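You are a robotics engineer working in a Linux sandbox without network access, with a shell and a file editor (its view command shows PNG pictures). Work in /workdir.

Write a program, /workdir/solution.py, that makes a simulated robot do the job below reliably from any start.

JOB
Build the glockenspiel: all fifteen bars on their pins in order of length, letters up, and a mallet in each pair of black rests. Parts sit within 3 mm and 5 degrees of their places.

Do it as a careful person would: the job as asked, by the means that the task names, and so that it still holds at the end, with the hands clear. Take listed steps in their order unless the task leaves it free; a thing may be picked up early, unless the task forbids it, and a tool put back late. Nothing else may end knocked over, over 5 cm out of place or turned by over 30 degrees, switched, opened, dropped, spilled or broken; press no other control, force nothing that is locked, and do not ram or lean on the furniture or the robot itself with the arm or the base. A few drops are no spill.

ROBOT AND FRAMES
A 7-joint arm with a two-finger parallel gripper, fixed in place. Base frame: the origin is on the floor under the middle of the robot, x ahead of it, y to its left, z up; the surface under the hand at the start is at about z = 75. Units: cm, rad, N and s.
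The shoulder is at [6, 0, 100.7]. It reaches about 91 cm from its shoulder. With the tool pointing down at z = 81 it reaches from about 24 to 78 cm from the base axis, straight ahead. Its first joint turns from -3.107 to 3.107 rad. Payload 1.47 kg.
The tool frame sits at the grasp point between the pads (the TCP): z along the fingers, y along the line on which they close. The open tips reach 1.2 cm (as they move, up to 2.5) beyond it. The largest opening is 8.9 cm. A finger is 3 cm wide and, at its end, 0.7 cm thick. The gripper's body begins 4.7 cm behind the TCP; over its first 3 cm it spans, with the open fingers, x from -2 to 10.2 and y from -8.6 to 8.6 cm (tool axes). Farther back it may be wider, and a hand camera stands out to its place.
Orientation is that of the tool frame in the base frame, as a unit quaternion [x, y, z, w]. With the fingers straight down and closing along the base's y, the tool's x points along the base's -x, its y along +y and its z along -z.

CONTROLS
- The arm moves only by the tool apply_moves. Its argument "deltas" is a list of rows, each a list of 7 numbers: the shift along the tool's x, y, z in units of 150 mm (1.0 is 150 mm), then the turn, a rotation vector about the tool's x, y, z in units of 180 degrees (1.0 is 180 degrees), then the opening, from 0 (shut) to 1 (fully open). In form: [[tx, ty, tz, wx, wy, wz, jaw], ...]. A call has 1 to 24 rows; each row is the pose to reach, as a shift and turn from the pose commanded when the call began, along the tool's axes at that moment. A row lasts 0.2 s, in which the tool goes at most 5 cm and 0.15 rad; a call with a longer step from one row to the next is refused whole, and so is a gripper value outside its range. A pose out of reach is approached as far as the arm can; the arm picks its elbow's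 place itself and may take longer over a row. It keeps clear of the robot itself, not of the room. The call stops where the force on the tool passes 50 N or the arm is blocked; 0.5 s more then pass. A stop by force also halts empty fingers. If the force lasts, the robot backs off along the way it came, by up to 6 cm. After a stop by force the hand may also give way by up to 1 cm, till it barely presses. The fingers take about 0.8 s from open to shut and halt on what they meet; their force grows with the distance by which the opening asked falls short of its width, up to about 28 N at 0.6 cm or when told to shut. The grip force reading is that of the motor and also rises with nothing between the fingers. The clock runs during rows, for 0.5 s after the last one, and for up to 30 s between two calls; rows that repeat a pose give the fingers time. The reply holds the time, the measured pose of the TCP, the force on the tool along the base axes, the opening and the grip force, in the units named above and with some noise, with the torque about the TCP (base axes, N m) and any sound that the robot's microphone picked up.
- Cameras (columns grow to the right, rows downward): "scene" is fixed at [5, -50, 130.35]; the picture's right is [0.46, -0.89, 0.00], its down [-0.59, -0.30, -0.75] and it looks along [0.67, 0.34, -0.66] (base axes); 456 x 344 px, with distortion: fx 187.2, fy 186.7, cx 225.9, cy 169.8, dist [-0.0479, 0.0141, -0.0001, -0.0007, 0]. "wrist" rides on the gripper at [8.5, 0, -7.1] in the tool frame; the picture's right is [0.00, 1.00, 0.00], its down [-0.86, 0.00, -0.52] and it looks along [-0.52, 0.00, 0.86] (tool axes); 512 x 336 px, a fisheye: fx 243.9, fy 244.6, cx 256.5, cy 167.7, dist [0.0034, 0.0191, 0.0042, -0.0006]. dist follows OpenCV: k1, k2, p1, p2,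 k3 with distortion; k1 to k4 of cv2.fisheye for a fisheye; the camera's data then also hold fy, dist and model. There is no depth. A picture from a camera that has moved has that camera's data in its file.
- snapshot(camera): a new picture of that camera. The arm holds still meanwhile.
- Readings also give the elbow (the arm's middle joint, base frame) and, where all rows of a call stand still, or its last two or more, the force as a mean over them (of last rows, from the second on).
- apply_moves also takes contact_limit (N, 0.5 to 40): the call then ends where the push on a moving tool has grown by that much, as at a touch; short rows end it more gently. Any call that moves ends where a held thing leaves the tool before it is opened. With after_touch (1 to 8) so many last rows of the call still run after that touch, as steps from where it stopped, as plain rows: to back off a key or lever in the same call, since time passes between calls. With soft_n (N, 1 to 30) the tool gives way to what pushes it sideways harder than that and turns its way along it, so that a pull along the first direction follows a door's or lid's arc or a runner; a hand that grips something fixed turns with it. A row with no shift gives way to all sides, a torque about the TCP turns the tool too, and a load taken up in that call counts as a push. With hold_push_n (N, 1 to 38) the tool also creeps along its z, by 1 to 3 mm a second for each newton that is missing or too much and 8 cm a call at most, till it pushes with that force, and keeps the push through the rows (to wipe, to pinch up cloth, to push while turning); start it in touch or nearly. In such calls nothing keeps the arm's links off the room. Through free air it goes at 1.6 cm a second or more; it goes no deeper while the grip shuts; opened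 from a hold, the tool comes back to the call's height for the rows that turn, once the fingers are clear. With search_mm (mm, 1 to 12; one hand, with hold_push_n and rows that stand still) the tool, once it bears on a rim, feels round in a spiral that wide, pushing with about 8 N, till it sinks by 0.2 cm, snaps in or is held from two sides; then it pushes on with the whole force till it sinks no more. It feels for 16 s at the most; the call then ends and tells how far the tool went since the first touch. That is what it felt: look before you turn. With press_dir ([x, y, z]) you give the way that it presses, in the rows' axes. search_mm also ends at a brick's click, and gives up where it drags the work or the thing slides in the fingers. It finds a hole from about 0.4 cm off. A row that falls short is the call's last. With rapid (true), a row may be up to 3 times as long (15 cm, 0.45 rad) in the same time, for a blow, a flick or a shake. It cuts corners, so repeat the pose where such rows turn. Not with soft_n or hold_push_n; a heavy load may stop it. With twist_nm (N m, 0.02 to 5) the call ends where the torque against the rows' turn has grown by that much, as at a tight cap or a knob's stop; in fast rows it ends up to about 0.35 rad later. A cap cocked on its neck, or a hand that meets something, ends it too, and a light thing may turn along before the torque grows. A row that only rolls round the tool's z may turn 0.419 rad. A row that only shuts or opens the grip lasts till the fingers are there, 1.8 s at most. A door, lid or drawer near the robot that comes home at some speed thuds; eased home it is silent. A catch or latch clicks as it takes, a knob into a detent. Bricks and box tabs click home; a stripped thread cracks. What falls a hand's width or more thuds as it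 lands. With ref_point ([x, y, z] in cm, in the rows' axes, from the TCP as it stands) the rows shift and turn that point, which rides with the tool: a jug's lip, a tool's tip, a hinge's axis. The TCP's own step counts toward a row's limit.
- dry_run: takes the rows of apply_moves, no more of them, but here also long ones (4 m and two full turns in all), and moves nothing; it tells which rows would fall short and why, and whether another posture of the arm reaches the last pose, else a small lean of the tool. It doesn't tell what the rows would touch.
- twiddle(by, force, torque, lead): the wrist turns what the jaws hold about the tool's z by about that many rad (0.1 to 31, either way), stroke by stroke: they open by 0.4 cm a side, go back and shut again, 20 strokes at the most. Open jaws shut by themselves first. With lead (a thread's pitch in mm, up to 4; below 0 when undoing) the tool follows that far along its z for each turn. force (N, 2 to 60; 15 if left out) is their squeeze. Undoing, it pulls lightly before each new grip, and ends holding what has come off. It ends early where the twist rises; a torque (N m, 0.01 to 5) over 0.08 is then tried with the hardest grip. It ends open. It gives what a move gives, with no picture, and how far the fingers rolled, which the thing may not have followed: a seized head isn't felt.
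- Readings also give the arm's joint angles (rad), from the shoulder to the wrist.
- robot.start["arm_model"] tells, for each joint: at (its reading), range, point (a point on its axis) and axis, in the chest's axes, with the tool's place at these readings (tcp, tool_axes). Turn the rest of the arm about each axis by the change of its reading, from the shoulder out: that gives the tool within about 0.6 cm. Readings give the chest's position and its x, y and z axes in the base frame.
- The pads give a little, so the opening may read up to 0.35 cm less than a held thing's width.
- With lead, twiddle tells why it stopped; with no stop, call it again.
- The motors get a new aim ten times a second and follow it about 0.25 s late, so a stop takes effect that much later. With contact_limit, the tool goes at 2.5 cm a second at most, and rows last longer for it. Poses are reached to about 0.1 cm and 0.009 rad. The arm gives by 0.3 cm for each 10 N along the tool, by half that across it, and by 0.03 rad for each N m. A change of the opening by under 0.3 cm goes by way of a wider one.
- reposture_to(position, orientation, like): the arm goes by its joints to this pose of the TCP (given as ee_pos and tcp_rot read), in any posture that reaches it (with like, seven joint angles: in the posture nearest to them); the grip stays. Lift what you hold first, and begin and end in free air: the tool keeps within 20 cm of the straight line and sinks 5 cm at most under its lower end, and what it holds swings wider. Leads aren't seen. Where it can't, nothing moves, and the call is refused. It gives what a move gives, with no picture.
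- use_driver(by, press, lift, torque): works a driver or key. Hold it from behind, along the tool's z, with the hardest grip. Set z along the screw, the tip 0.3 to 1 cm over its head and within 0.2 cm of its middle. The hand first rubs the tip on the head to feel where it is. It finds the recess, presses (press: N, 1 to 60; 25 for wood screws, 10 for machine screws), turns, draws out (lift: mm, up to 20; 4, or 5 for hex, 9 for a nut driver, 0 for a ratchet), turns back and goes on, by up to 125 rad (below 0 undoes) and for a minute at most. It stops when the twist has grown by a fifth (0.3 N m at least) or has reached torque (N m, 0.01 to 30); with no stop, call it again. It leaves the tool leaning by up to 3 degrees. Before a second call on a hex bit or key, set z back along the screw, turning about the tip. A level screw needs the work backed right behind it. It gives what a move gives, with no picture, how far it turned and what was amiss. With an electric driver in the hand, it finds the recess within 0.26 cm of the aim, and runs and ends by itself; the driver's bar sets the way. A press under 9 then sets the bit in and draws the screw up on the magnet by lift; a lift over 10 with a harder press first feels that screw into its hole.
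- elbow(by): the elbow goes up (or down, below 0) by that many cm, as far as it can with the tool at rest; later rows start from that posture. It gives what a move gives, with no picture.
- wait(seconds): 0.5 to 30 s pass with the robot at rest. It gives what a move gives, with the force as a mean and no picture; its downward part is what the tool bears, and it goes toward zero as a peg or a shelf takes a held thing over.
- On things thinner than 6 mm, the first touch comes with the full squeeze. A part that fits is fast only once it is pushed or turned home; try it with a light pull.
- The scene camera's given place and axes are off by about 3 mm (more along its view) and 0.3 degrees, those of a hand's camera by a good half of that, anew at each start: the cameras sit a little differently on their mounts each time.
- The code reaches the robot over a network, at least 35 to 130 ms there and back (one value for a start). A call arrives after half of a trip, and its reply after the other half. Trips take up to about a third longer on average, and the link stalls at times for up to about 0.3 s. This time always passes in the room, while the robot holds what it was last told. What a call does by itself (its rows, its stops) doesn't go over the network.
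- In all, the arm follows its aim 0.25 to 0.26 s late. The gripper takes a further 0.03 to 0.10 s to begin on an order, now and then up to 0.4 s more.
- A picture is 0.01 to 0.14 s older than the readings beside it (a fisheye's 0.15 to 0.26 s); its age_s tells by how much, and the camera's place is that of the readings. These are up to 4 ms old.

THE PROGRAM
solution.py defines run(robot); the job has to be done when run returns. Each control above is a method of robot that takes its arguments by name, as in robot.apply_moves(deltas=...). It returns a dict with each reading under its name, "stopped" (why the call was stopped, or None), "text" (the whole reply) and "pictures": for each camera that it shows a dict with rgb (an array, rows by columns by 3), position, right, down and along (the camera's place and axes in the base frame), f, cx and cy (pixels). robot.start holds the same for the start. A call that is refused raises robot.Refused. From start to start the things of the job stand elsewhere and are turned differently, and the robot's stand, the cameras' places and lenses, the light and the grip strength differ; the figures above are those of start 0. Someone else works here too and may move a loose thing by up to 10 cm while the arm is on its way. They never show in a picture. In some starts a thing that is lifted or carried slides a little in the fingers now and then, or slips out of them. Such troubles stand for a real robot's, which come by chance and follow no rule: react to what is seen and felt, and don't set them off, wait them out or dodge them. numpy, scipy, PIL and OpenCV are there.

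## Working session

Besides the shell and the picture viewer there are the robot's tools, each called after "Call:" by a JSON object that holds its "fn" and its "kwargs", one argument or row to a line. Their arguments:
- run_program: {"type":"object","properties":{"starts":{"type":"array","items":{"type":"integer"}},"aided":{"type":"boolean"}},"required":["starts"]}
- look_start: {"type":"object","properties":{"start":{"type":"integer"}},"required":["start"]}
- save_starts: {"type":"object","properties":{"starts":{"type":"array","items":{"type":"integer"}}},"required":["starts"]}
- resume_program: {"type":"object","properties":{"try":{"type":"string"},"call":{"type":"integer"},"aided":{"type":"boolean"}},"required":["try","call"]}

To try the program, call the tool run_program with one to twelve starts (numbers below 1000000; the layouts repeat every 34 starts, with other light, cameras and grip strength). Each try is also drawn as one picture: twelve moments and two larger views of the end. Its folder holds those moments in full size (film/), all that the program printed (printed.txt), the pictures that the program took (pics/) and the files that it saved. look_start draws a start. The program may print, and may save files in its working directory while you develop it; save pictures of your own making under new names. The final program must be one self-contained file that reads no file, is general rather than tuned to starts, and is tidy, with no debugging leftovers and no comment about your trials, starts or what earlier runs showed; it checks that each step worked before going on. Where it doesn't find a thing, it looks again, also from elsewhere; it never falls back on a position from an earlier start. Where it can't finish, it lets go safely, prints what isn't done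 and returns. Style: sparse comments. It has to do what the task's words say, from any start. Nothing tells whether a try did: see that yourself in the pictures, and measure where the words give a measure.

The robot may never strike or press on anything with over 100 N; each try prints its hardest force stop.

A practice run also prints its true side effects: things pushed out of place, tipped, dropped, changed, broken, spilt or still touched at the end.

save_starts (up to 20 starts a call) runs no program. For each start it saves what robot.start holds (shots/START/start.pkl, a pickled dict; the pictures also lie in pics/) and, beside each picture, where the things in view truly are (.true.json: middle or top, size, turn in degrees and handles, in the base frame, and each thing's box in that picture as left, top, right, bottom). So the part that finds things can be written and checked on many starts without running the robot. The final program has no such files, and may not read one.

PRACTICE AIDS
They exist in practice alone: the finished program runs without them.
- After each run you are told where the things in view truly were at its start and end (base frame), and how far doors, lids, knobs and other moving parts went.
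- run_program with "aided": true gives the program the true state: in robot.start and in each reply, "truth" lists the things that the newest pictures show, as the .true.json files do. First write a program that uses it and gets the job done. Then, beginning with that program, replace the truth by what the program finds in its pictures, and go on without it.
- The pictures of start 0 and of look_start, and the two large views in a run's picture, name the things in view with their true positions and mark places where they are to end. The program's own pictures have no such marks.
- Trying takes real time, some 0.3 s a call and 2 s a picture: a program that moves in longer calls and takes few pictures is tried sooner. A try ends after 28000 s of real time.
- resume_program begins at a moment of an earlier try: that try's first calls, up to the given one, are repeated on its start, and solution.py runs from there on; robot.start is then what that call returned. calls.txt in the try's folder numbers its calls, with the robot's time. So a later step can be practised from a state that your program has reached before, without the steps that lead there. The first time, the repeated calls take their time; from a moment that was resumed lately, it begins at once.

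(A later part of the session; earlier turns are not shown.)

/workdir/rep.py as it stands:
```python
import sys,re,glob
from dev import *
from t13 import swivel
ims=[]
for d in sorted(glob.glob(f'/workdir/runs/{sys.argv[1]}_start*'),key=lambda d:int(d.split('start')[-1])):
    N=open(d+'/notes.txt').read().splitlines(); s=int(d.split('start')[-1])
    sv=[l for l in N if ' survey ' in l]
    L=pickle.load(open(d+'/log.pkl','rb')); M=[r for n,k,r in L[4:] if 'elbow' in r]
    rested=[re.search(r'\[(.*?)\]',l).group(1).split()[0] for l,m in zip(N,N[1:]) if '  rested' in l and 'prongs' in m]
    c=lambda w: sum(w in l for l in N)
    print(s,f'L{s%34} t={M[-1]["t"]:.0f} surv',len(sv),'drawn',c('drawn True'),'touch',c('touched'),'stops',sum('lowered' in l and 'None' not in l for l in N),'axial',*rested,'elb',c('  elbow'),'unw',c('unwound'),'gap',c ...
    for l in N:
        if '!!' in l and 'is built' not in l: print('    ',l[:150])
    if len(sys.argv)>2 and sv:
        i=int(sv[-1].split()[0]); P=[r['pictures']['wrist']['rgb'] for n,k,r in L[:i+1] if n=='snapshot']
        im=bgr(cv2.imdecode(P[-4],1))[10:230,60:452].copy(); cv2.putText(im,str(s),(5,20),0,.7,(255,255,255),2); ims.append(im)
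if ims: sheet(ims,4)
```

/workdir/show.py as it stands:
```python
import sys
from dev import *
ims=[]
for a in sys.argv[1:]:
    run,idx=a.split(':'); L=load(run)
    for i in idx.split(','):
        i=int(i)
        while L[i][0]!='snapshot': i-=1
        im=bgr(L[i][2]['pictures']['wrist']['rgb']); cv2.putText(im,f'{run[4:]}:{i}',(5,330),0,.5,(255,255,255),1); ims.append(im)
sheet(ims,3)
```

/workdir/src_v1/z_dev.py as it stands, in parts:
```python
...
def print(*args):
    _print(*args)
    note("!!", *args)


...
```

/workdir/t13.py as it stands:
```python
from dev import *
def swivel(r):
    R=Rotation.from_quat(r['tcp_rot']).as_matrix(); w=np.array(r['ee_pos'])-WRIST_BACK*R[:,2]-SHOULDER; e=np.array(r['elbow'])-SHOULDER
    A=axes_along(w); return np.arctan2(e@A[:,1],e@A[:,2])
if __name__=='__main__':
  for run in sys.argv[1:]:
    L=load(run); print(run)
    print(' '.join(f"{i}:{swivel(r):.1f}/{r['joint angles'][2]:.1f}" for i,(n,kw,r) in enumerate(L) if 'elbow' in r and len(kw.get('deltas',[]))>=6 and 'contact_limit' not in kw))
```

Call:
{"fn": "run_program", "kwargs": {
  "starts": [35,37,39,40,43,44,45,48,49,50]
}}

```text
start 35: the program ran to its end; ended at 369 s after 244 calls; force stops 0; side effects: none; picture: runs/013_start35/film.png
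truly, at the start (base frame, cm): glockenspiel frame middle [41.8, 29.8, 78.5], turned -45.0 degrees; chime bar middle [58.2, 10.9, 77.2], turned -48.0 degrees; chime bar middle [15.7, 53.5, 77.2], turned -43.0 degrees; chime bar middle [69.0, 0.0, 77.2], turned -45.0 degrees; chime bar middle [22.9, 46.3, 77.2], turned -47.0 degrees; chime bar middle [61.8, 7.2, 77.2], turned -42.0 degrees; chime bar middle [12.1, 57.1, 77.2], turned -44.0 degrees; chime bar middle [65.4, 3.6, 77.2], turned -46.0 degrees; chime bar middle [19.3, 49.9, 77.2], turned -48.0 degrees; chime bar middle [75.7, 13.9, 77.2], turned -43.0 degrees; chime bar middle [22.4, 67.3, 77.2], turned -45.0 degrees; chime bar middle [72.1, 17.5, 77.2], turned -47.0 degrees; chime bar middle [33.2, 56.5, 77.2], turned -42.0 degrees; chime bar middle [79.3, 10.3, 77.2], turned -44.0 degrees; chime bar middle [26.0, 63.7, 77.2], turned -46.0 degrees; chime bar middle [68.5, 21.1, 77.2], turned -48.0 degrees
truly, at the end (base frame, cm): glockenspiel frame middle [41.8, 29.8, 78.5], turned -45.0 degrees; chime bar middle [30.0, 42.2, 79.8], turned -45.0 degrees; chime bar middle [31.8, 40.6, 79.8], turned -45.0 degrees; chime bar middle [33.5, 38.9, 79.8], turned -45.0 degrees; chime bar middle [35.2, 37.1, 79.8], turned -45.0 degrees; chime bar middle [37.0, 35.4, 79.8], turned -45.0 degrees; chime bar middle [38.7, 33.7, 79.8], turned -45.0 degrees; chime bar middle [40.3, 31.9, 79.8], turned -45.0 degrees; chime bar middle [42.0, 30.1, 79.8], turned -45.0 degrees; chime bar middle [43.9, 28.4, 79.8], turned -45.0 degrees; chime bar middle [45.6, 26.7, 79.8], turned -45.0 degrees; chime bar middle [47.3, 25.0, 79.8], turned -45.0 degrees; chime bar middle [49.0, 23.1, 79.8], turned -45.0 degrees; chime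 bar middle [50.8, 21.5, 79.8], turned -45.0 degrees; chime bar middle [52.5, 19.6, 79.8], turned -45.0 degrees; chime bar middle [54.2, 18.0, 79.8], turned -45.0 degrees
The glockenspiel is built.

start 37: the program ran to its end; ended at 841 s after 561 calls; force stops 0; side effects: none; picture: runs/013_start37/film.png
truly, at the start (base frame, cm): glockenspiel frame middle [35.8, 33.0, 78.5], turned -90.0 degrees; chime bar middle [34.1, 8.0, 77.2], turned -93.0 degrees; chime bar middle [34.1, 68.2, 77.2], turned -88.0 degrees; chime bar middle [34.1, -7.3, 77.2], turned -90.0 degrees; chime bar middle [34.1, 58.0, 77.2], turned -92.0 degrees; chime bar middle [34.1, 2.9, 77.2], turned -87.0 degrees; chime bar middle [34.1, 73.3, 77.2], turned -89.0 degrees; chime bar middle [34.1, -2.2, 77.2], turned -91.0 degrees; chime bar middle [34.1, 63.1, 77.2], turned -93.0 degrees; chime bar middle [48.6, -2.2, 77.2], turned -88.0 degrees; chime bar middle [48.6, 73.3, 77.2], turned -90.0 degrees; chime bar middle [48.6, 2.9, 77.2], turned -92.0 degrees; chime bar middle [48.6, 58.0, 77.2], turned -87.0 degrees; chime bar middle [48.6, -7.3, 77.2], turned -89.0 degrees; chime bar middle [48.6, 68.2, 77.2], turned -91.0 degrees; chime bar middle [48.6, 8.0, 77.2], turned -93.0 degrees
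truly, at the end (base frame, cm): glockenspiel frame middle [35.8, 33.0, 78.5], turned -90.0 degrees; chime bar middle [36.2, 50.1, 79.8], turned -90.0 degrees; chime bar middle [36.3, 47.7, 79.8], turned -90.0 degrees; chime bar middle [36.3, 45.2, 79.8], turned -91.0 degrees; chime bar middle [36.4, 42.7, 79.8], turned -90.0 degrees; chime bar middle [36.4, 40.3, 79.8], turned -90.0 degrees; chime bar middle [36.3, 37.9, 79.8], turned -90.0 degrees; chime bar middle [36.3, 35.4, 79.8], turned -90.0 degrees; chime bar middle [36.4, 33.0, 79.8], turned -90.0 degrees; chime bar middle [36.3, 30.5, 79.8], turned -90.0 degrees; chime bar middle [36.3, 28.0, 79.8], turned -90.0 degrees; chime bar middle [36.3, 25.6, 79.8], turned -90.0 degrees; chime bar middle [36.3, 23.2, 79.8], turned -90.0 degrees; chime bar middle [36.3, 20.7, 79.8], turned -90.0 degrees; chime bar middle [36.3, 18.3, 79.8], turned -90.0 degrees; chime bar middle [36.3, 15.8, 79.8], turned -90.0 degrees
Setback: a bar does not go on its pins
Setback: something is in the fingers' way
Setback: something is in the fingers' way
Setback: something is in the fingers' way
Setback: something is in the fingers' way
Setback: something is in the fingers' way
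Setback: something is in the fingers' way
Setback: something is in the fingers' way
Setback: something is in the fingers' way
Not in place: a mallet

start 39: the program ran to its end; ended at 433 s after 270 calls; force stops 0; side effects: none; picture: runs/013_start39/film.png
truly, at the start (base frame, cm): glockenspiel frame middle [35.8, 23.0, 78.5], turned -90.0 degrees; chime bar middle [34.1, -2.0, 77.2], turned -93.0 degrees; chime bar middle [34.1, 58.2, 77.2], turned -88.0 degrees; chime bar middle [34.1, -17.3, 77.2], turned -90.0 degrees; chime bar middle [34.1, 48.0, 77.2], turned -92.0 degrees; chime bar middle [34.1, -7.1, 77.2], turned -87.0 degrees; chime bar middle [34.1, 63.3, 77.2], turned -89.0 degrees; chime bar middle [34.1, -12.2, 77.2], turned -91.0 degrees; chime bar middle [34.1, 53.1, 77.2], turned -93.0 degrees; chime bar middle [48.6, -12.2, 77.2], turned -88.0 degrees; chime bar middle [48.6, 63.3, 77.2], turned -90.0 degrees; chime bar middle [48.6, -7.1, 77.2], turned -92.0 degrees; chime bar middle [48.6, 48.0, 77.2], turned -87.0 degrees; chime bar middle [48.6, -17.3, 77.2], turned -89.0 degrees; chime bar middle [48.6, 58.2, 77.2], turned -91.0 degrees; chime bar middle [48.6, -2.0, 77.2], turned -93.0 degrees
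truly, at the end (base frame, cm): glockenspiel frame middle [35.8, 23.0, 78.5], turned -90.0 degrees; chime bar middle [36.3, 40.1, 79.8], turned -90.0 degrees; chime bar middle [36.3, 37.7, 79.8], turned -90.0 degrees; chime bar middle [36.4, 35.3, 79.8], turned -91.0 degrees; chime bar middle [36.3, 32.8, 79.8], turned -90.0 degrees; chime bar middle [36.3, 30.3, 79.8], turned -90.0 degrees; chime bar middle [36.4, 27.9, 79.8], turned -90.0 degrees; chime bar middle [36.4, 25.4, 79.8], turned -90.0 degrees; chime bar middle [36.3, 22.9, 79.8], turned -90.0 degrees; chime bar middle [36.3, 20.6, 79.8], turned -90.0 degrees; chime bar middle [36.4, 18.1, 79.8], turned -90.0 degrees; chime bar middle [36.4, 15.7, 79.8], turned -90.0 degrees; chime bar middle [36.3, 13.2, 79.8], turned -90.0 degrees; chime bar middle [36.4, 10.8, 79.8], turned -89.0 degrees; chime bar middle [36.2, 8.2, 79.8], turned -90.0 degrees; chime bar middle [36.4, 5.8, 79.8], turned -90.0 degrees
Setback: stopped in row 9: the held thing left the tool; the commanded pose is now the measured one
The glockenspiel is built.

start 40: the program ran to its end; ended at 524 s after 335 calls; force stops 0; side effects: none; picture: runs/013_start40/film.png
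truly, at the start (base frame, cm): glockenspiel frame middle [35.8, 28.0, 78.5], turned -90.0 degrees; chime bar middle [34.1, 3.0, 77.2], turned -93.0 degrees; chime bar middle [34.1, 63.2, 77.2], turned -88.0 degrees; chime bar middle [34.1, -12.3, 77.2], turned -90.0 degrees; chime bar middle [34.1, 53.0, 77.2], turned -92.0 degrees; chime bar middle [34.1, -2.1, 77.2], turned -87.0 degrees; chime bar middle [34.1, 68.3, 77.2], turned -89.0 degrees; chime bar middle [34.1, -7.2, 77.2], turned -91.0 degrees; chime bar middle [34.1, 58.1, 77.2], turned -93.0 degrees; chime bar middle [48.6, -7.2, 77.2], turned -88.0 degrees; chime bar middle [48.6, 68.3, 77.2], turned -90.0 degrees; chime bar middle [48.6, -2.1, 77.2], turned -92.0 degrees; chime bar middle [48.6, 53.0, 77.2], turned -87.0 degrees; chime bar middle [48.6, -12.3, 77.2], turned -89.0 degrees; chime bar middle [48.6, 63.2, 77.2], turned -91.0 degrees; chime bar middle [48.6, 3.0, 77.2], turned -93.0 degrees
truly, at the end (base frame, cm): glockenspiel frame middle [35.8, 28.0, 78.5], turned -90.0 degrees; chime bar middle [36.3, 45.1, 79.8], turned -90.0 degrees; chime bar middle [36.3, 42.6, 79.8], turned -90.0 degrees; chime bar middle [36.3, 40.2, 79.8], turned -90.0 degrees; chime bar middle [36.4, 37.7, 79.8], turned -90.0 degrees; chime bar middle [36.3, 35.3, 79.8], turned -90.0 degrees; chime bar middle [36.3, 32.9, 79.8], turned -89.0 degrees; chime bar middle [36.3, 30.4, 79.8], turned -90.0 degrees; chime bar middle [36.2, 27.9, 79.8], turned -90.0 degrees; chime bar middle [36.3, 25.5, 79.8], turned -90.0 degrees; chime bar middle [36.4, 23.1, 79.8], turned -89.0 degrees; chime bar middle [36.3, 20.6, 79.8], turned -90.0 degrees; chime bar middle [36.3, 18.1, 79.8], turned -90.0 degrees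; chime bar middle [36.4, 15.8, 79.8], turned -90.0 degrees; chime bar middle [36.3, 13.4, 79.8], turned -90.0 degrees; chime bar middle [36.3, 10.8, 79.8], turned -90.0 degrees
Setback: stopped in row 8: the held thing left the tool; the commanded pose is now the measured one
Setback: a bar is not where it was
The glockenspiel is built.

start 43: the program ran to its end; ended at 483 s after 267 calls; force stops 0; side effects: none; picture: runs/013_start43/film.png
truly, at the start (base frame, cm): glockenspiel frame middle [34.5, 15.8, 78.5], turned 93.0 degrees; chime bar middle [34.1, -7.0, 77.2], turned -93.0 degrees; chime bar middle [34.1, 53.2, 77.2], turned -88.0 degrees; chime bar middle [34.1, -22.3, 77.2], turned -90.0 degrees; chime bar middle [34.1, 43.0, 77.2], turned -92.0 degrees; chime bar middle [34.1, -12.1, 77.2], turned -87.0 degrees; chime bar middle [34.1, 58.3, 77.2], turned -89.0 degrees; chime bar middle [34.1, -17.2, 77.2], turned -91.0 degrees; chime bar middle [34.1, 48.1, 77.2], turned -93.0 degrees; chime bar middle [48.6, -17.2, 77.2], turned -88.0 degrees; chime bar middle [48.6, 58.3, 77.2], turned -90.0 degrees; chime bar middle [48.6, -12.1, 77.2], turned -92.0 degrees; chime bar middle [48.6, 43.0, 77.2], turned -87.0 degrees; chime bar middle [48.6, -22.3, 77.2], turned -89.0 degrees; chime bar middle [48.6, 53.2, 77.2], turned -91.0 degrees; chime bar middle [48.6, -7.0, 77.2], turned -93.0 degrees
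truly, at the end (base frame, cm): glockenspiel frame middle [34.5, 15.8, 78.5], turned 93.0 degrees; chime bar middle [34.9, -1.4, 79.8], turned 93.0 degrees; chime bar middle [34.7, 1.2, 79.8], turned 93.0 degrees; chime bar middle [34.6, 3.6, 79.8], turned 93.0 degrees; chime bar middle [34.5, 6.0, 79.8], turned 93.0 degrees; chime bar middle [34.4, 8.5, 79.8], turned 93.0 degrees; chime bar middle [34.2, 11.0, 79.8], turned 93.0 degrees; chime bar middle [34.1, 13.3, 79.8], turned 92.0 degrees; chime bar middle [34.0, 15.8, 79.8], turned 93.0 degrees; chime bar middle [33.8, 18.2, 79.8], turned 92.0 degrees; chime bar middle [33.7, 20.8, 79.8], turned 93.0 degrees; chime bar middle [33.6, 23.1, 79.8], turned 93.0 degrees; chime bar middle [33.5, 25.7, 79.8], turned 93.0 degrees; chime bar middle [33.3, 28.1, 79.8], turned 93.0 degrees; chime bar middle [33.3, 30.5, 79.8], turned 93.0 degrees; chime bar middle [33.2, 32.9, 79.8], turned 93.0 degrees
The glockenspiel is built.

start 44: the program ran to its end; ended at 403 s after 256 calls; force stops 0; side effects: none; picture: runs/013_start44/film.png
truly, at the start (base frame, cm): glockenspiel frame middle [35.8, 28.0, 78.5], turned -90.0 degrees; chime bar middle [34.1, 3.0, 77.2], turned -93.0 degrees; chime bar middle [34.1, 63.2, 77.2], turned -88.0 degrees; chime bar middle [34.1, -12.3, 77.2], turned -90.0 degrees; chime bar middle [34.1, 53.0, 77.2], turned -92.0 degrees; chime bar middle [34.1, -2.1, 77.2], turned -87.0 degrees; chime bar middle [34.1, 68.3, 77.2], turned -89.0 degrees; chime bar middle [34.1, -7.2, 77.2], turned -91.0 degrees; chime bar middle [34.1, 58.1, 77.2], turned -93.0 degrees; chime bar middle [48.6, -7.2, 77.2], turned -88.0 degrees; chime bar middle [48.6, 68.3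, 77.2], turned -90.0 degrees; chime bar middle [48.6, -2.1, 77.2], turned -92.0 degrees; chime bar middle [48.6, 53.0, 77.2], turned -87.0 degrees; chime bar middle [48.6, -12.3, 77.2], turned -89.0 degrees; chime bar middle [48.6, 63.2, 77.2], turned -91.0 degrees; chime bar middle [48.6, 3.0, 77.2], turned -93.0 degrees
truly, at the end (base frame, cm): glockenspiel frame middle [35.8, 28.0, 78.5], turned -90.0 degrees; chime bar middle [36.3, 45.2, 79.8], turned -90.0 degrees; chime bar middle [36.4, 42.7, 79.8], turned -90.0 degrees; chime bar middle [36.4, 40.3, 79.8], turned -90.0 degrees; chime bar middle [36.3, 37.8, 79.8], turned -90.0 degrees; chime bar middle [36.4, 35.4, 79.8], turned -90.0 degrees; chime bar middle [36.3, 32.9, 79.8], turned -90.0 degrees; chime bar middle [36.4, 30.5, 79.8], turned -90.0 degrees; chime bar middle [36.4, 28.0, 79.8], turned -90.0 degrees; chime bar middle [36.3, 25.6, 79.8], turned -90.0 degrees; chime bar middle [36.4, 23.1, 79.8], turned -90.0 degrees; chime bar middle [36.4, 20.6, 79.8], turned -90.0 degrees; chime bar middle [36.3, 18.2, 79.8], turned -91.0 degrees; chime bar middle [36.4, 15.8, 79.8], turned -90.0 degrees; chime bar middle [36.3, 13.3, 79.8], turned -90.0 degrees; chime bar middle [36.3, 10.8, 79.8], turned -90.0 degrees
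The glockenspiel is built.

start 45: the program ran to its end; ended at 410 s after 260 calls; force stops 0; side effects: none; picture: runs/013_start45/film.png
truly, at the start (base frame, cm): glockenspiel frame middle [35.8, 28.0, 78.5], turned -90.0 degrees; chime bar middle [34.1, 3.0, 77.2], turned -93.0 degrees; chime bar middle [34.1, 63.2, 77.2], turned -88.0 degrees; chime bar middle [34.1, -12.3, 77.2], turned -90.0 degrees; chime bar middle [34.1, 53.0, 77.2], turned -92.0 degrees; chime bar middle [34.1, -2.1, 77.2], turned -87.0 degrees; chime bar middle [34.1, 68.3, 77.2], turned -89.0 degrees; chime bar middle [34.1, -7.2, 77.2], turned -91.0 degrees; chime bar middle [34.1, 58.1, 77.2], turned -93.0 degrees; chime bar middle [48.6, -7.2, 77.2], turned -88.0 degrees; chime bar middle [48.6, 68.3, 77.2], turned -90.0 degrees; chime bar middle [48.6, -2.1, 77.2], turned -92.0 degrees; chime bar middle [48.6, 53.0, 77.2], turned -87.0 degrees; chime bar middle [48.6, -12.3, 77.2], turned -89.0 degrees; chime bar middle [48.6, 3.0, 77.2], turned -93.0 degrees; mallet middle [49.3, 28.0, 77.4], turned 90.0 degrees
truly, at the end (base frame, cm): glockenspiel frame middle [35.8, 28.0, 78.5], turned -90.0 degrees; chime bar middle [36.4, 45.1, 79.8], turned -90.0 degrees; chime bar middle [36.3, 42.7, 79.8], turned -90.0 degrees; chime bar middle [36.4, 40.3, 79.8], turned -91.0 degrees; chime bar middle [36.4, 37.8, 79.8], turned -90.0 degrees; chime bar middle [36.2, 35.4, 79.8], turned -90.0 degrees; chime bar middle [36.4, 32.8, 79.8], turned -90.0 degrees; chime bar middle [36.3, 30.5, 79.8], turned -90.0 degrees; chime bar middle [36.3, 28.0, 79.8], turned -90.0 degrees; chime bar middle [36.4, 25.5, 79.8], turned -90.0 degrees; chime bar middle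 [36.4, 23.1, 79.8], turned -89.0 degrees; chime bar middle [36.2, 20.7, 79.8], turned -91.0 degrees; chime bar middle [36.3, 18.1, 79.8], turned -90.0 degrees; chime bar middle [36.4, 15.7, 79.8], turned -90.0 degrees; chime bar middle [36.3, 13.3, 79.8], turned -91.0 degrees; chime bar middle [36.2, 10.8, 79.8], turned -90.0 degrees
The glockenspiel is built.

start 48: the program ran to its end; ended at 622 s after 427 calls; force stops 0; side effects: none; picture: runs/013_start48/film.png
truly, at the start (base frame, cm): glockenspiel frame middle [35.8, 23.0, 78.5], turned -90.0 degrees; chime bar middle [34.1, -2.0, 77.2], turned -93.0 degrees; chime bar middle [34.1, 58.2, 77.2], turned -88.0 degrees; chime bar middle [34.1, -17.3, 77.2], turned -90.0 degrees; chime bar middle [34.1, 48.0, 77.2], turned -92.0 degrees; chime bar middle [34.1, -7.1, 77.2], turned -87.0 degrees; chime bar middle [34.1, 63.3, 77.2], turned -89.0 degrees; chime bar middle [34.1, -12.2, 77.2], turned -91.0 degrees; chime bar middle [34.1, 53.1, 77.2], turned -93.0 degrees; chime bar middle [48.6, -12.2, 77.2], turned -88.0 degrees; chime bar middle [48.6, 63.3, 77.2], turned -90.0 degrees; chime bar middle [48.6, -7.1, 77.2], turned -92.0 degrees; chime bar middle [48.6, 48.0, 77.2], turned -87.0 degrees; chime bar middle [48.6, -17.3, 77.2], turned -89.0 degrees; chime bar middle [48.6, 58.2, 77.2], turned -91.0 degrees; chime bar middle [48.6, -2.0, 77.2], turned -93.0 degrees
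truly, at the end (base frame, cm): glockenspiel frame middle [35.8, 23.0, 78.5], turned -90.0 degrees; chime bar middle [36.3, 40.2, 79.8], turned -90.0 degrees; chime bar middle [36.4, 37.8, 79.8], turned -90.0 degrees; chime bar middle [36.4, 35.3, 79.8], turned -90.0 degrees; chime bar middle [36.3, 32.8, 79.8], turned -90.0 degrees; chime bar middle [36.4, 30.3, 79.8], turned -90.0 degrees; chime bar middle [36.4, 27.9, 79.8], turned -90.0 degrees; chime bar middle [36.2, 25.4, 79.8], turned -90.0 degrees; chime bar middle [36.4, 22.9, 79.8], turned -90.0 degrees; chime bar middle [36.4, 20.6, 79.8], turned -90.0 degrees; chime bar middle [36.4, 18.1, 79.8], turned -90.0 degrees; chime bar middle [36.4, 15.7, 79.8], turned -90.0 degrees; chime bar middle [36.4, 13.2, 79.8], turned -90.0 degrees; chime bar middle [36.3, 10.8, 79.8], turned -90.0 degrees; chime bar middle [36.4, 8.3, 79.8], turned -90.0 degrees; chime bar middle [36.4, 5.8, 79.8], turned -90.0 degrees
Setback: a mallet is not where it was
Setback: the held part is not as expected
The glockenspiel is built.

start 49: the program ran to its end; ended at 465 s after 297 calls; force stops 0; side effects: none; picture: runs/013_start49/film.png
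truly, at the start (base frame, cm): glockenspiel frame middle [35.8, 28.0, 78.5], turned -90.0 degrees; chime bar middle [34.1, 3.0, 77.2], turned -93.0 degrees; chime bar middle [34.1, 63.2, 77.2], turned -88.0 degrees; chime bar middle [34.1, -12.3, 77.2], turned -90.0 degrees; chime bar middle [34.1, 53.0, 77.2], turned -92.0 degrees; chime bar middle [34.1, -2.1, 77.2], turned -87.0 degrees; chime bar middle [34.1, 68.3, 77.2], turned -89.0 degrees; chime bar middle [34.1, -7.2, 77.2], turned -91.0 degrees; chime bar middle [34.1, 58.1, 77.2], turned -93.0 degrees; chime bar middle [48.6, -7.2, 77.2], turned -88.0 degrees; chime bar middle [48.6, 68.3, 77.2], turned -90.0 degrees; chime bar middle [48.6, -2.1, 77.2], turned -92.0 degrees; chime bar middle [48.6, 53.0, 77.2], turned -87.0 degrees; chime bar middle [48.6, -12.3, 77.2], turned -89.0 degrees; chime bar middle [48.6, 63.2, 77.2], turned -91.0 degrees; chime bar middle [48.6, 3.0, 77.2], turned -93.0 degrees
truly, at the end (base frame, cm): glockenspiel frame middle [35.8, 28.0, 78.5], turned -90.0 degrees; chime bar middle [36.3, 45.1, 79.8], turned -90.0 degrees; chime bar middle [36.4, 42.7, 79.8], turned -90.0 degrees; chime bar middle [36.4, 40.2, 79.8], turned -91.0 degrees; chime bar middle [36.4, 37.7, 79.8], turned -90.0 degrees; chime bar middle [36.4, 35.3, 79.8], turned -90.0 degrees; chime bar middle [36.4, 32.9, 79.8], turned -90.0 degrees; chime bar middle [36.4, 30.4, 79.8], turned -90.0 degrees; chime bar middle [36.3, 28.1, 79.8], turned -90.0 degrees; chime bar middle [36.3, 25.6, 79.8], turned -89.0 degrees; chime bar middle [36.4, 23.1, 79.8], turned -90.0 degrees; chime bar middle [36.4, 20.6, 79.8], turned -89.0 degrees; chime bar middle [36.4, 18.2, 79.8], turned -90.0 degrees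; chime bar middle [36.4, 15.7, 79.8], turned -90.0 degrees; chime bar middle [36.4, 13.4, 79.8], turned -90.0 degrees; chime bar middle [36.3, 10.9, 79.8], turned -90.0 degrees
The glockenspiel is built.

start 50: the program ran to its end; ended at 454 s after 286 calls; force stops 0; side effects: none; picture: runs/013_start50/film.png
truly, at the start (base frame, cm): glockenspiel frame middle [40.8, 28.0, 78.5], turned -90.0 degrees; chime bar middle [39.1, 3.0, 77.2], turned -93.0 degrees; chime bar middle [39.1, 63.2, 77.2], turned -88.0 degrees; chime bar middle [39.1, -12.3, 77.2], turned -90.0 degrees; chime bar middle [39.1, 53.0, 77.2], turned -92.0 degrees; chime bar middle [39.1, -2.1, 77.2], turned -87.0 degrees; chime bar middle [39.1, 68.3, 77.2], turned -89.0 degrees; chime bar middle [39.1, -7.2, 77.2], turned -91.0 degrees; chime bar middle [39.1, 58.1, 77.2], turned -93.0 degrees; chime bar middle [53.6, -7.2, 77.2], turned -88.0 degrees; chime bar middle [53.6, 68.3, 77.2], turned -90.0 degrees; chime bar middle [53.6, -2.1, 77.2], turned -92.0 degrees; chime bar middle [53.6, 53.0, 77.2], turned -87.0 degrees; chime bar middle [53.6, -12.3, 77.2], turned -89.0 degrees; chime bar middle [53.6, 63.2, 77.2], turned -91.0 degrees; chime bar middle [53.6, 3.0, 77.2], turned -93.0 degrees
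truly, at the end (base frame, cm): glockenspiel frame middle [40.8, 28.0, 78.5], turned -90.0 degrees; chime bar middle [41.3, 45.1, 79.8], turned -90.0 degrees; chime bar middle [41.3, 42.7, 79.8], turned -91.0 degrees; chime bar middle [41.4, 40.2, 79.8], turned -90.0 degrees; chime bar middle [41.4, 37.7, 79.8], turned -90.0 degrees; chime bar middle [41.3, 35.4, 79.8], turned -90.0 degrees; chime bar middle [41.4, 33.0, 79.8], turned -90.0 degrees; chime bar middle [41.3, 30.4, 79.8], turned -90.0 degrees; chime bar middle [41.3, 28.0, 79.8], turned -90.0 degrees; chime bar middle [41.4, 25.5, 79.8], turned -91.0 degrees; chime bar middle [41.4, 23.1, 79.8], turned -90.0 degrees; chime bar middle [41.3, 20.6, 79.8], turned -91.0 degrees; chime bar middle [41.4, 18.3, 79.8], turned -90.0 degrees; chime bar middle [41.3, 15.7, 79.8], turned -90.0 degrees; chime bar middle [41.4, 13.3, 79.8], turned -90.0 degrees; chime bar middle [41.4, 10.8, 79.8], turned -90.0 degrees
Setback: stopped in row 7: the held thing left the tool; the commanded pose is now the measured one
The glockenspiel is built.
```

```bash
cd /workdir; python rep.py 013 x | cut -c1-110 | uniq -f1; f(){ awk -v a=$2 -v b=$3 '$1>=a && $1<=b' runs/013_start$1/notes.txt | grep -v " seat \| frame \|unwound" | cut -c1-${4:-140}; }; n=$(grep -m1 'go on its' runs/013_start37/notes.txt | awk '{print $1}'); f 37 $((n-12)) $n; n=$(grep -m1 'fingers' runs/013_start37/notes.txt | awk '{print $1}'); f 37 $((n-20)) $n 170
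```

```text
35 L1 t=369 surv 2 drawn 0 touch 0 stops 1 axial -0.08 0.07 elb 0 unw 2 gap 0 swiv 0.3
37 L3 t=841 surv 9 drawn 4 touch 48 stops 4 axial -0.06 -0.05 0.02 elb 0 unw 11 gap 0 swiv 1.5
      222 !! Setback: a bar does not go on its pins
      291 !! Setback: something is in the fingers' way
      561 !! Not in place: a mallet
39 L5 t=432 surv 3 drawn 1 touch 0 stops 0 axial -0.02 0.09 elb 0 unw 3 gap 0 swiv 1.0
       60 !! Setback: stopped in row 9: the held thing left the tool; the commanded pose is now the measured o
40 L6 t=524 surv 5 drawn 3 touch 1 stops 0 axial -0.09 0.03 0.04 elb 0 unw 5 gap 0 swiv 0.8
      135 !! Setback: stopped in row 8: the held thing left the tool; the commanded pose is now the measured o
      215 !! Setback: a bar is not where it was
43 L9 t=483 surv 2 drawn 0 touch 0 stops 0 axial 0.04 -0.04 elb 0 unw 1 gap 0 swiv 0.8
44 L10 t=403 surv 2 drawn 3 touch 0 stops 0 axial 0.04 -0.08 elb 0 unw 1 gap 0 swiv 1.2
45 L11 t=410 surv 2 drawn 3 touch 0 stops 0 axial -0.02 -0.03 elb 0 unw 3 gap 0 swiv 0.9
48 L14 t=622 surv 8 drawn 1 touch 0 stops 5 axial -0.12 0.03 0.02 0.06 0.04 0.03 elb 0 unw 8 gap 0 swiv 0.7
      288 !! Setback: a mallet is not where it was
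      316 !! Setback: the held part is not as expected
49 L15 t=465 surv 3 drawn 3 touch 0 stops 2 axial -0.03 -0.02 -0.02 elb 0 unw 4 gap 0 swiv 0.6
50 L16 t=454 surv 3 drawn 3 touch 0 stops 1 axial -0.01 -0.01 elb 0 unw 3 gap 0 swiv 0.7
       91 !! Setback: stopped in row 7: the held thing left the tool; the commanded pose is now the measured o
 210   inspect [48.5  -7.22 77.43] [-0.07 -0.06 -0.11] 11.97 [1. 1. 1. 1.]
 210 bar 12.00 0.94 [48.5  -7.22 77.43] 0.02 [1. 1. 1. 1.] 334.60
 213   gripped 1.99 [-0.02  0.02 -0.12]
 215   in hand 1.00 [0.02 0.   1.6 ] [-0.04 -0.05  1.6 ] [1. 1. 1. 1.] 0.00 0.00
 215   correction [ 0.04 -0.04 -0.  ] [ 0.   -0.01 -0.  ] [-0.01  0.02  0.07]
 216   lowered [0.06 0.1  1.56] stopped in row 10: the force on the tool changed by as much as was asked; the commanded pose now lies on the
 218   in hand 1.00 [-0.04 -0.05  1.6 ] [-0.03 -0.07  1.62] [1. 1. 1. 1.] 0.00 0.00
 218   correction [ 0.   -0.    0.02] [ 0. -0.  0.] [ 0.07  0.06 -0.05]
 219   lowered [0.02 0.06 1.49] stopped in row 10: the force on the tool changed by as much as was asked; the commanded pose now lies on the
 221   in hand 1.00 [-0.03 -0.07  1.62] [-0.07 -0.08  1.63] [1. 1. 1. 1.] 0.00 0.00
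 221   correction [ 0.02 -0.    0.02] [ 0.   -0.01 -0.  ] [ 0.06  0.05 -0.01]
 222   lowered [0.08 0.07 1.53] stopped in row 10: the force on the tool changed by as much as was asked; the commanded pose now lies on the
 222 !! Setback: a bar does not go on its pins
 271   lowered [-0.04 -0.01  0.05] None [-0.5, 1.2, -0.4]
 275   rested [-0.06  0.09 -0.02] [1.   0.93]
 275   prongs [5.47 5.84] [85.18 80.51] [ 9.12 13.35]
 279 mallet [55.71 49.99 75.79] [-0.01  1.    0.04] [ 0.05 -0.01 -0.22] [1.   0.88] 433.30
 279   choices [(array([7. , 0.3]), 0.38), (array([6. , 0.3]), 0.39), (array([5. , 0.3]), 0.39), (array([8.2, 0.3]), 0.47)]
 281   touched [0.06 0.05 0.75] [-1.8, 0.2, 0.7]
 283   touched [-0.04  0.02  0.74] [0.7, -0.8, 0.0]
 285   touched [0.03 0.03 0.75] [0.5, -0.3, 0.5]
 287   touched [0.06 0.19 0.77] [-0.9, -0.8, -0.1]
 289   touched [0.06 0.09 0.74] [0.2, -0.1, 0.8]
 291   touched [0.07 0.13 0.77] [-0.4, 0.2, 1.6]
 291 !! Setback: something is in the fingers' way
```

View /workdir/v/o.png

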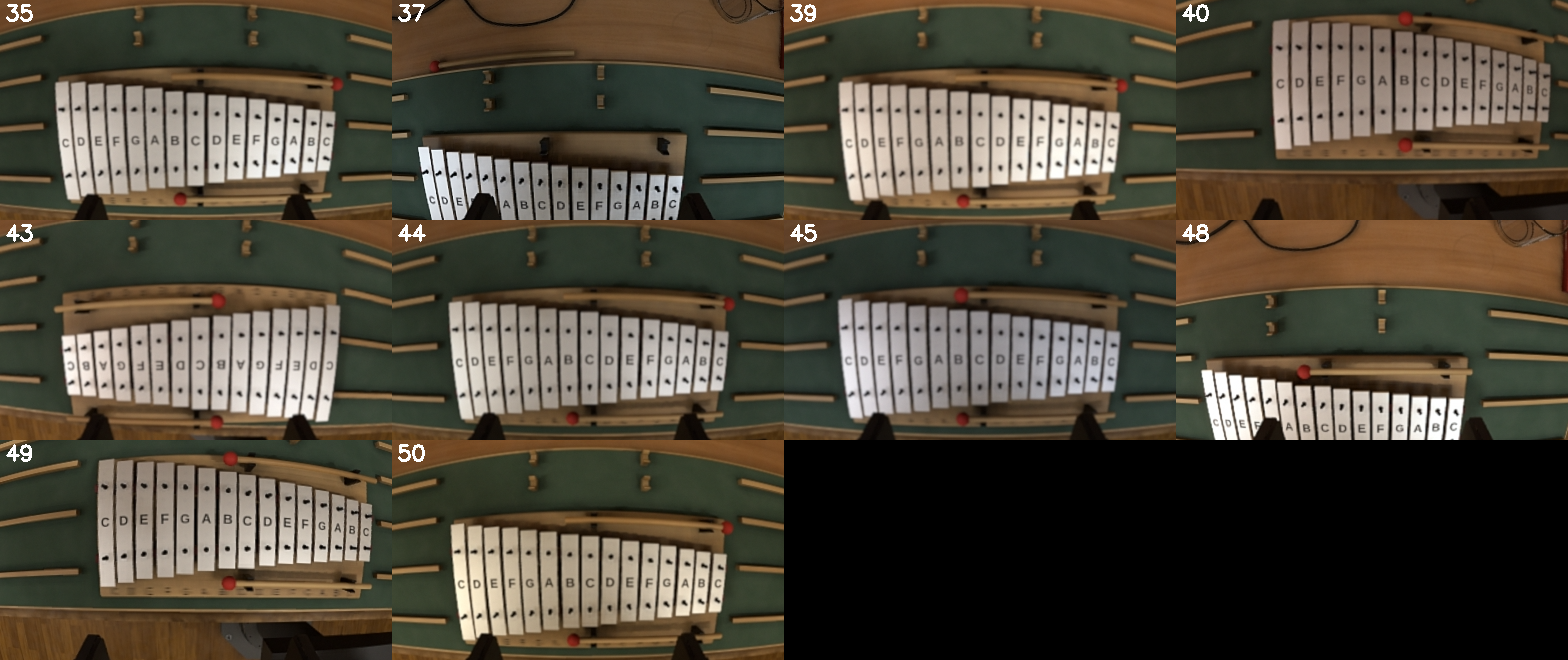

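```bash
cd /workdir; f(){ awk -v a=$2 -v b=$3 '$1>=a && $1<=b' runs/013_start$1/notes.txt | grep -v " seat \| frame \|unwound" | cut -c1-${4:-140}; }; for s in 40 48 49; do echo == $s; grep "rested\|!!" runs/013_start$s/notes.txt | tail -22| cut -c1-80 | tr -s ' ' | awk '{printf "%s;", $0} END {print ""}'; done; f 48 284 288; f 48 306 316; f 40 209 215; python show.py 013_start37:215,279 013_start48:288,316 013_start40:215 013_start49:264
```

```text
== 40
 135 !! Setback: stopped in row 8: the held thing left the tool; the commanded p; 215 !! Setback: a bar is not where it was; 275 rested [-0.09 -0. -0.01] [0.75 1. ]; 291 rested [ 0.03 0.05 -0.03] [1. 0.53]; 305 rested [-0.12 0.27 0.14] [0.53 0.76]; 305 rested [0.01 0.12 0.01] [0.99 0.61]; 319 rested [ 0.04 0.05 -0.02] [1. 0.97]; 335 rested [0.01 0.1 0.01] [1. 0.62]; 335 rested [-0.03 0.03 0.1 ] [0.99 0.62]; 335 !! The glockenspiel is built.;
== 48
 223 rested [-0.12 -0.03 -0. ] [0.8 0.53]; 238 rested [ 0.03 0.06 -0.03] [1. 0.72]; 254 rested [-0.26 -0.3 0.18] [0.36 0.72]; 254 rested [0. 0.08 0.01] [1. 0.79]; 270 rested [ 0.02 -0.03 -0.03] [1. 0.5]; 284 rested [-0.02 0.08 -0.02] [1. 0.78]; 284 rested [-0.12 -0.25 0.18] [0.54 0.57]; 288 !! Setback: a mallet is not where it was; 304 rested [0.01 0.08 0.04] [1. 0.57]; 316 !! Setback: the held part is not as expected; 334 rested [-0.01 0.08 0.02] [1. 0.83]; 348 rested [ 0.06 -0.02 -0.02] [1. 0.5]; 365 rested [ 0. 0.09 -0.01] [1. 0.79]; 365 rested [-0.08 -0.24 0.25] [0.41 0.72]; 379 rested [ 0.04 0.01 -0.03] [1. 0.6]; 396 rested [-0.01 0.08 -0.03] [1. 0.76]; 396 rested [-0.05 -0.22 0.14] [0.53 0.61]; 410 rested [ 0.03 -0.01 -0.03] [1. 0.52]; 427 rested [0. 0.08 0.06] [1. 0.59]; 427 rested [-0.08 -0.04 0.03] [1. 0.49]; 427 !! The glockenspiel is built.;
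== 49
 239 rested [-0.03 0.01 -0.04] [1. 1.]; 253 rested [-0.02 0.02 -0.03] [1. 0.57]; 267 rested [-0.14 0.23 0.27] [0.45 0.66]; 267 rested [-0.05 0.1 0.01] [1. 0.62]; 281 rested [-0.02 -0.02 -0.04] [1. 1.]; 297 rested [-0.06 0.08 0.01] [1. 0.62]; 297 rested [-0.06 -0. 0.09] [1. 0.63]; 297 !! The glockenspiel is built.;
 284   rested [-0.02  0.08 -0.02] [1.   0.78]
 284   rested [-0.12 -0.25  0.18] [0.54 0.57]
 284 survey [36.24 22.93 75.8 ] [0.95 0.82] [0, 1, 2, 3, 4, 5, 6, 7, 8, 9, 10, 11, 12, 13, 14] {1: 1} [] [(array([28.56,  4.83, 79.98]), arr
 288 !! Setback: a mallet is not where it was
 308 mallet [28.58  4.82 79.85] [-0.   -1.   -0.08] [-0.09 -0.19 -0.38] [0.97 0.53] 463.20
 308   choices [(array([5. , 0.3]), 0.17), (array([6. , 0.3]), 0.18), (array([7. , 0.3]), 0.19), (array([8.2, 0.3]), 0.22)]
 311   gripped 0.81 [-0.13  0.06 -0.01]
 313   in hand 1.00 [5.04 0.   2.35] [4.99 0.1  2.44] [1.   0.71] 0.00 0.00
 313   correction [ 0.1  -0.08  0.11] [ 0. -0.  0.] [ 0.15 -0.14 -0.15]
 314   lowered [-0.06  0.01  1.08] stopped in row 5: the held thing left the tool; the commanded pose is now the measured one [-0.6, -0.1, -
 316   in hand 0.35 [4.99 0.1  2.44] [5.25 0.08 3.83] [0.35 0.25] 2.00 0.25
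 316 !! Setback: the held part is not as expected
 209   in hand 0.97 [0.03 0.   1.74] [0.01 0.   1.82] [0.95 1.   1.   0.96] 0.00 0.00
 209   correction [-0.03 -0.02  0.08] [-0.   -0.01  0.  ] [-0.02 -0.08  0.06]
 210   lowered [-0.01 -0.03  0.77] None [0.1, 0.2, -1.7]
 215   inspect [33.97 68.33 77.39] [-0.1   0.02 -0.21] 5.92 [0.   0.   0.   0.33]
 215 !! Setback: a bar is not where it was
```

View /workdir/v/o.png

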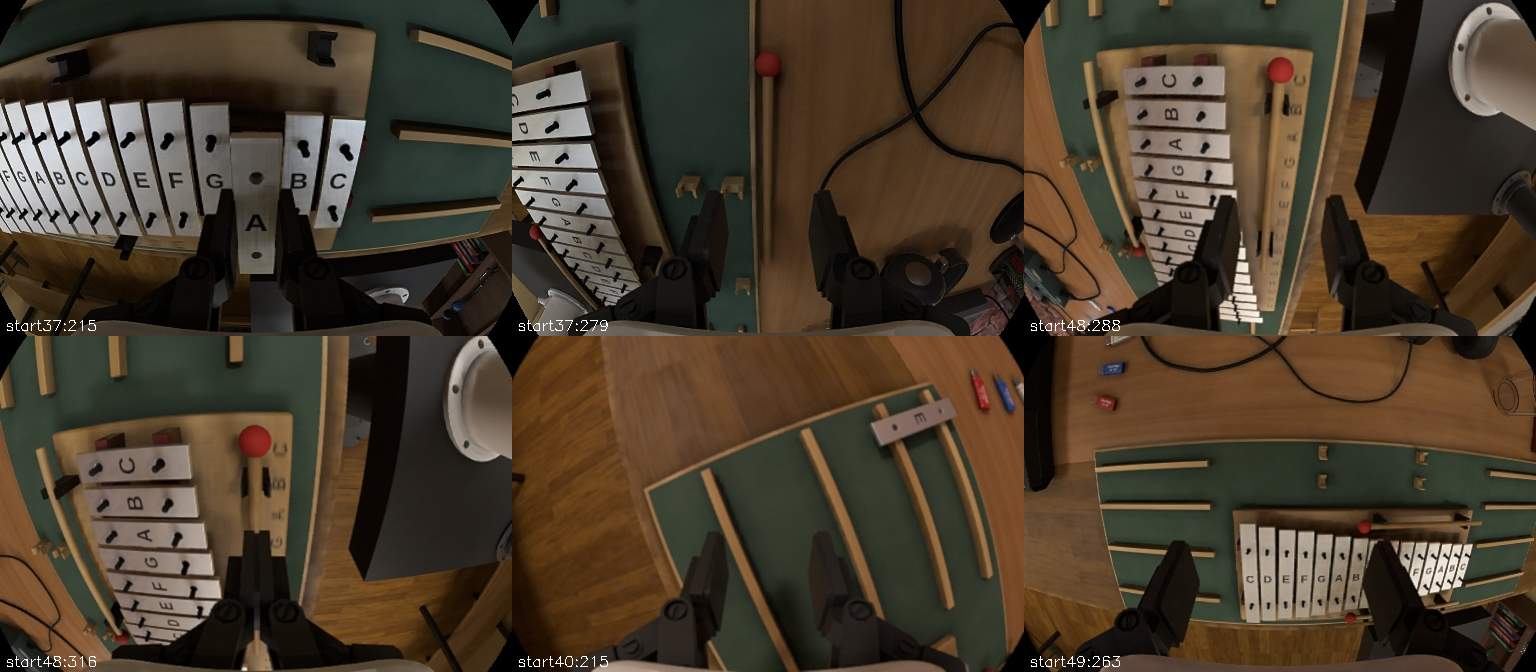

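```bash
cd /workdir; grep "survey\| bar \|drawn\|!!" runs/013_start40/notes.txt | sed -e 's/\[(array.*//' | cut -c1-170 | sed -n '9,26p'; for s in 39 40 50; do python - <<E
import re
N=open('runs/013_start$s/notes.txt').read().splitlines()
k=[i for i,l in enumerate(N) if 'left the tool' in l][0]
b=[l for l in N[:k] if re.match(r' *\d+ bar ',l)][-1]; n=b.split()[2]
print(b[:60],'->',[l[:60] for l in N[k:] if re.match(r' *\d+ bar '+n,l)])
E
done
```

```text
 109 bar 6.00 0.95 [34.02 -7.22 77.55] -0.02 [1. 1. 1. 1.] 169.80
 120 bar 1.00 0.96 [34.01 63.21 77.59] 0.03 [1. 1. 1. 1.] 187.70
 131 bar 8.00 0.97 [48.52 -7.2  77.57] 0.03 [1. 1. 1. 1.] 207.10
 135 !! Setback: stopped in row 8: the held thing left the tool; the commanded pose is now the measured one
 153 survey [36.24 28.02 75.77] [0.89 0.97] [0, 1, 3, 4, 6, 7, 10, 11, 14] {} [ 7.91 12.94  6.64  1.97  4.98 11.91  8.98] 
 155 bar 8.00 0.94 [46.94 -4.64 77.58] -0.24 [1. 1. 1. 1.] 241.80
 170 bar 13.00 0.96 [48.53 63.2  77.5 ] -0.02 [1. 1. 1. 1.] 264.60
 173   drawn True 3.50 [48.49 61.11 79.89  1.55  0.01  0.5 ] [48.54 61.15 79.86] None
 176 bar 13.00 0.95 [48.5  59.68 77.59] -0.02 [1.   1.   1.   0.96] 276.80
 187 bar 5.00 0.95 [34.03 68.25 77.7 ] 0.02 [1.   1.   1.   0.96] 295.80
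 190   drawn True 1.50 [34.04 68.16 80.09  1.59 -0.01  0.5 ] [34.1  68.15 80.25] None
 193 bar 5.00 0.94 [34.1  66.92 77.62] 0.01 [1.   1.   1.   0.92] 309.00
 204 bar 2.00 0.95 [ 34.03 -12.3   77.58] -0.00 [1. 1. 1. 1.] 327.20
 215 !! Setback: a bar is not where it was
 233 survey [36.24 28.02 75.77] [0.92 0.96] [0, 1, 2, 3, 4, 5, 6, 7, 8, 10, 11, 13, 14] {} [ 9.16 11.92] 
 235 bar 9.00 0.96 [48.55 68.27 77.49] -0.00 [1. 1. 1. 1.] 375.10
 238   drawn True 8.50 [48.54 61.17 79.88  1.57  0.    0.5 ] [48.52 61.15 79.91] None
 241 bar 9.00 0.96 [48.67 59.77 77.6 ] 0.00 [1. 1. 1. 1.] 390.70
  56 bar 14.00 0.95 [48.7  -1.99 77.68] -0.05 [1. 1. 1. 1.]  -> ['  80 bar 14.00 0.95 [45.69 -0.06 77.67] -0.03 [1. 1. 1. 1.] ']
 131 bar 8.00 0.97 [48.52 -7.2  77.57] 0.03 [1. 1. 1. 1.] 20 -> [' 155 bar 8.00 0.94 [46.94 -4.64 77.58] -0.24 [1. 1. 1. 1.] 2']
  87 bar 7.00 0.97 [39.17 58.12 77.68] -0.05 [1. 1. 1. 1.] 1 -> [' 234 bar 7.00 0.97 [39.19 56.76 77.64] 0.04 [1. 1. 1. 1.] 37']
```

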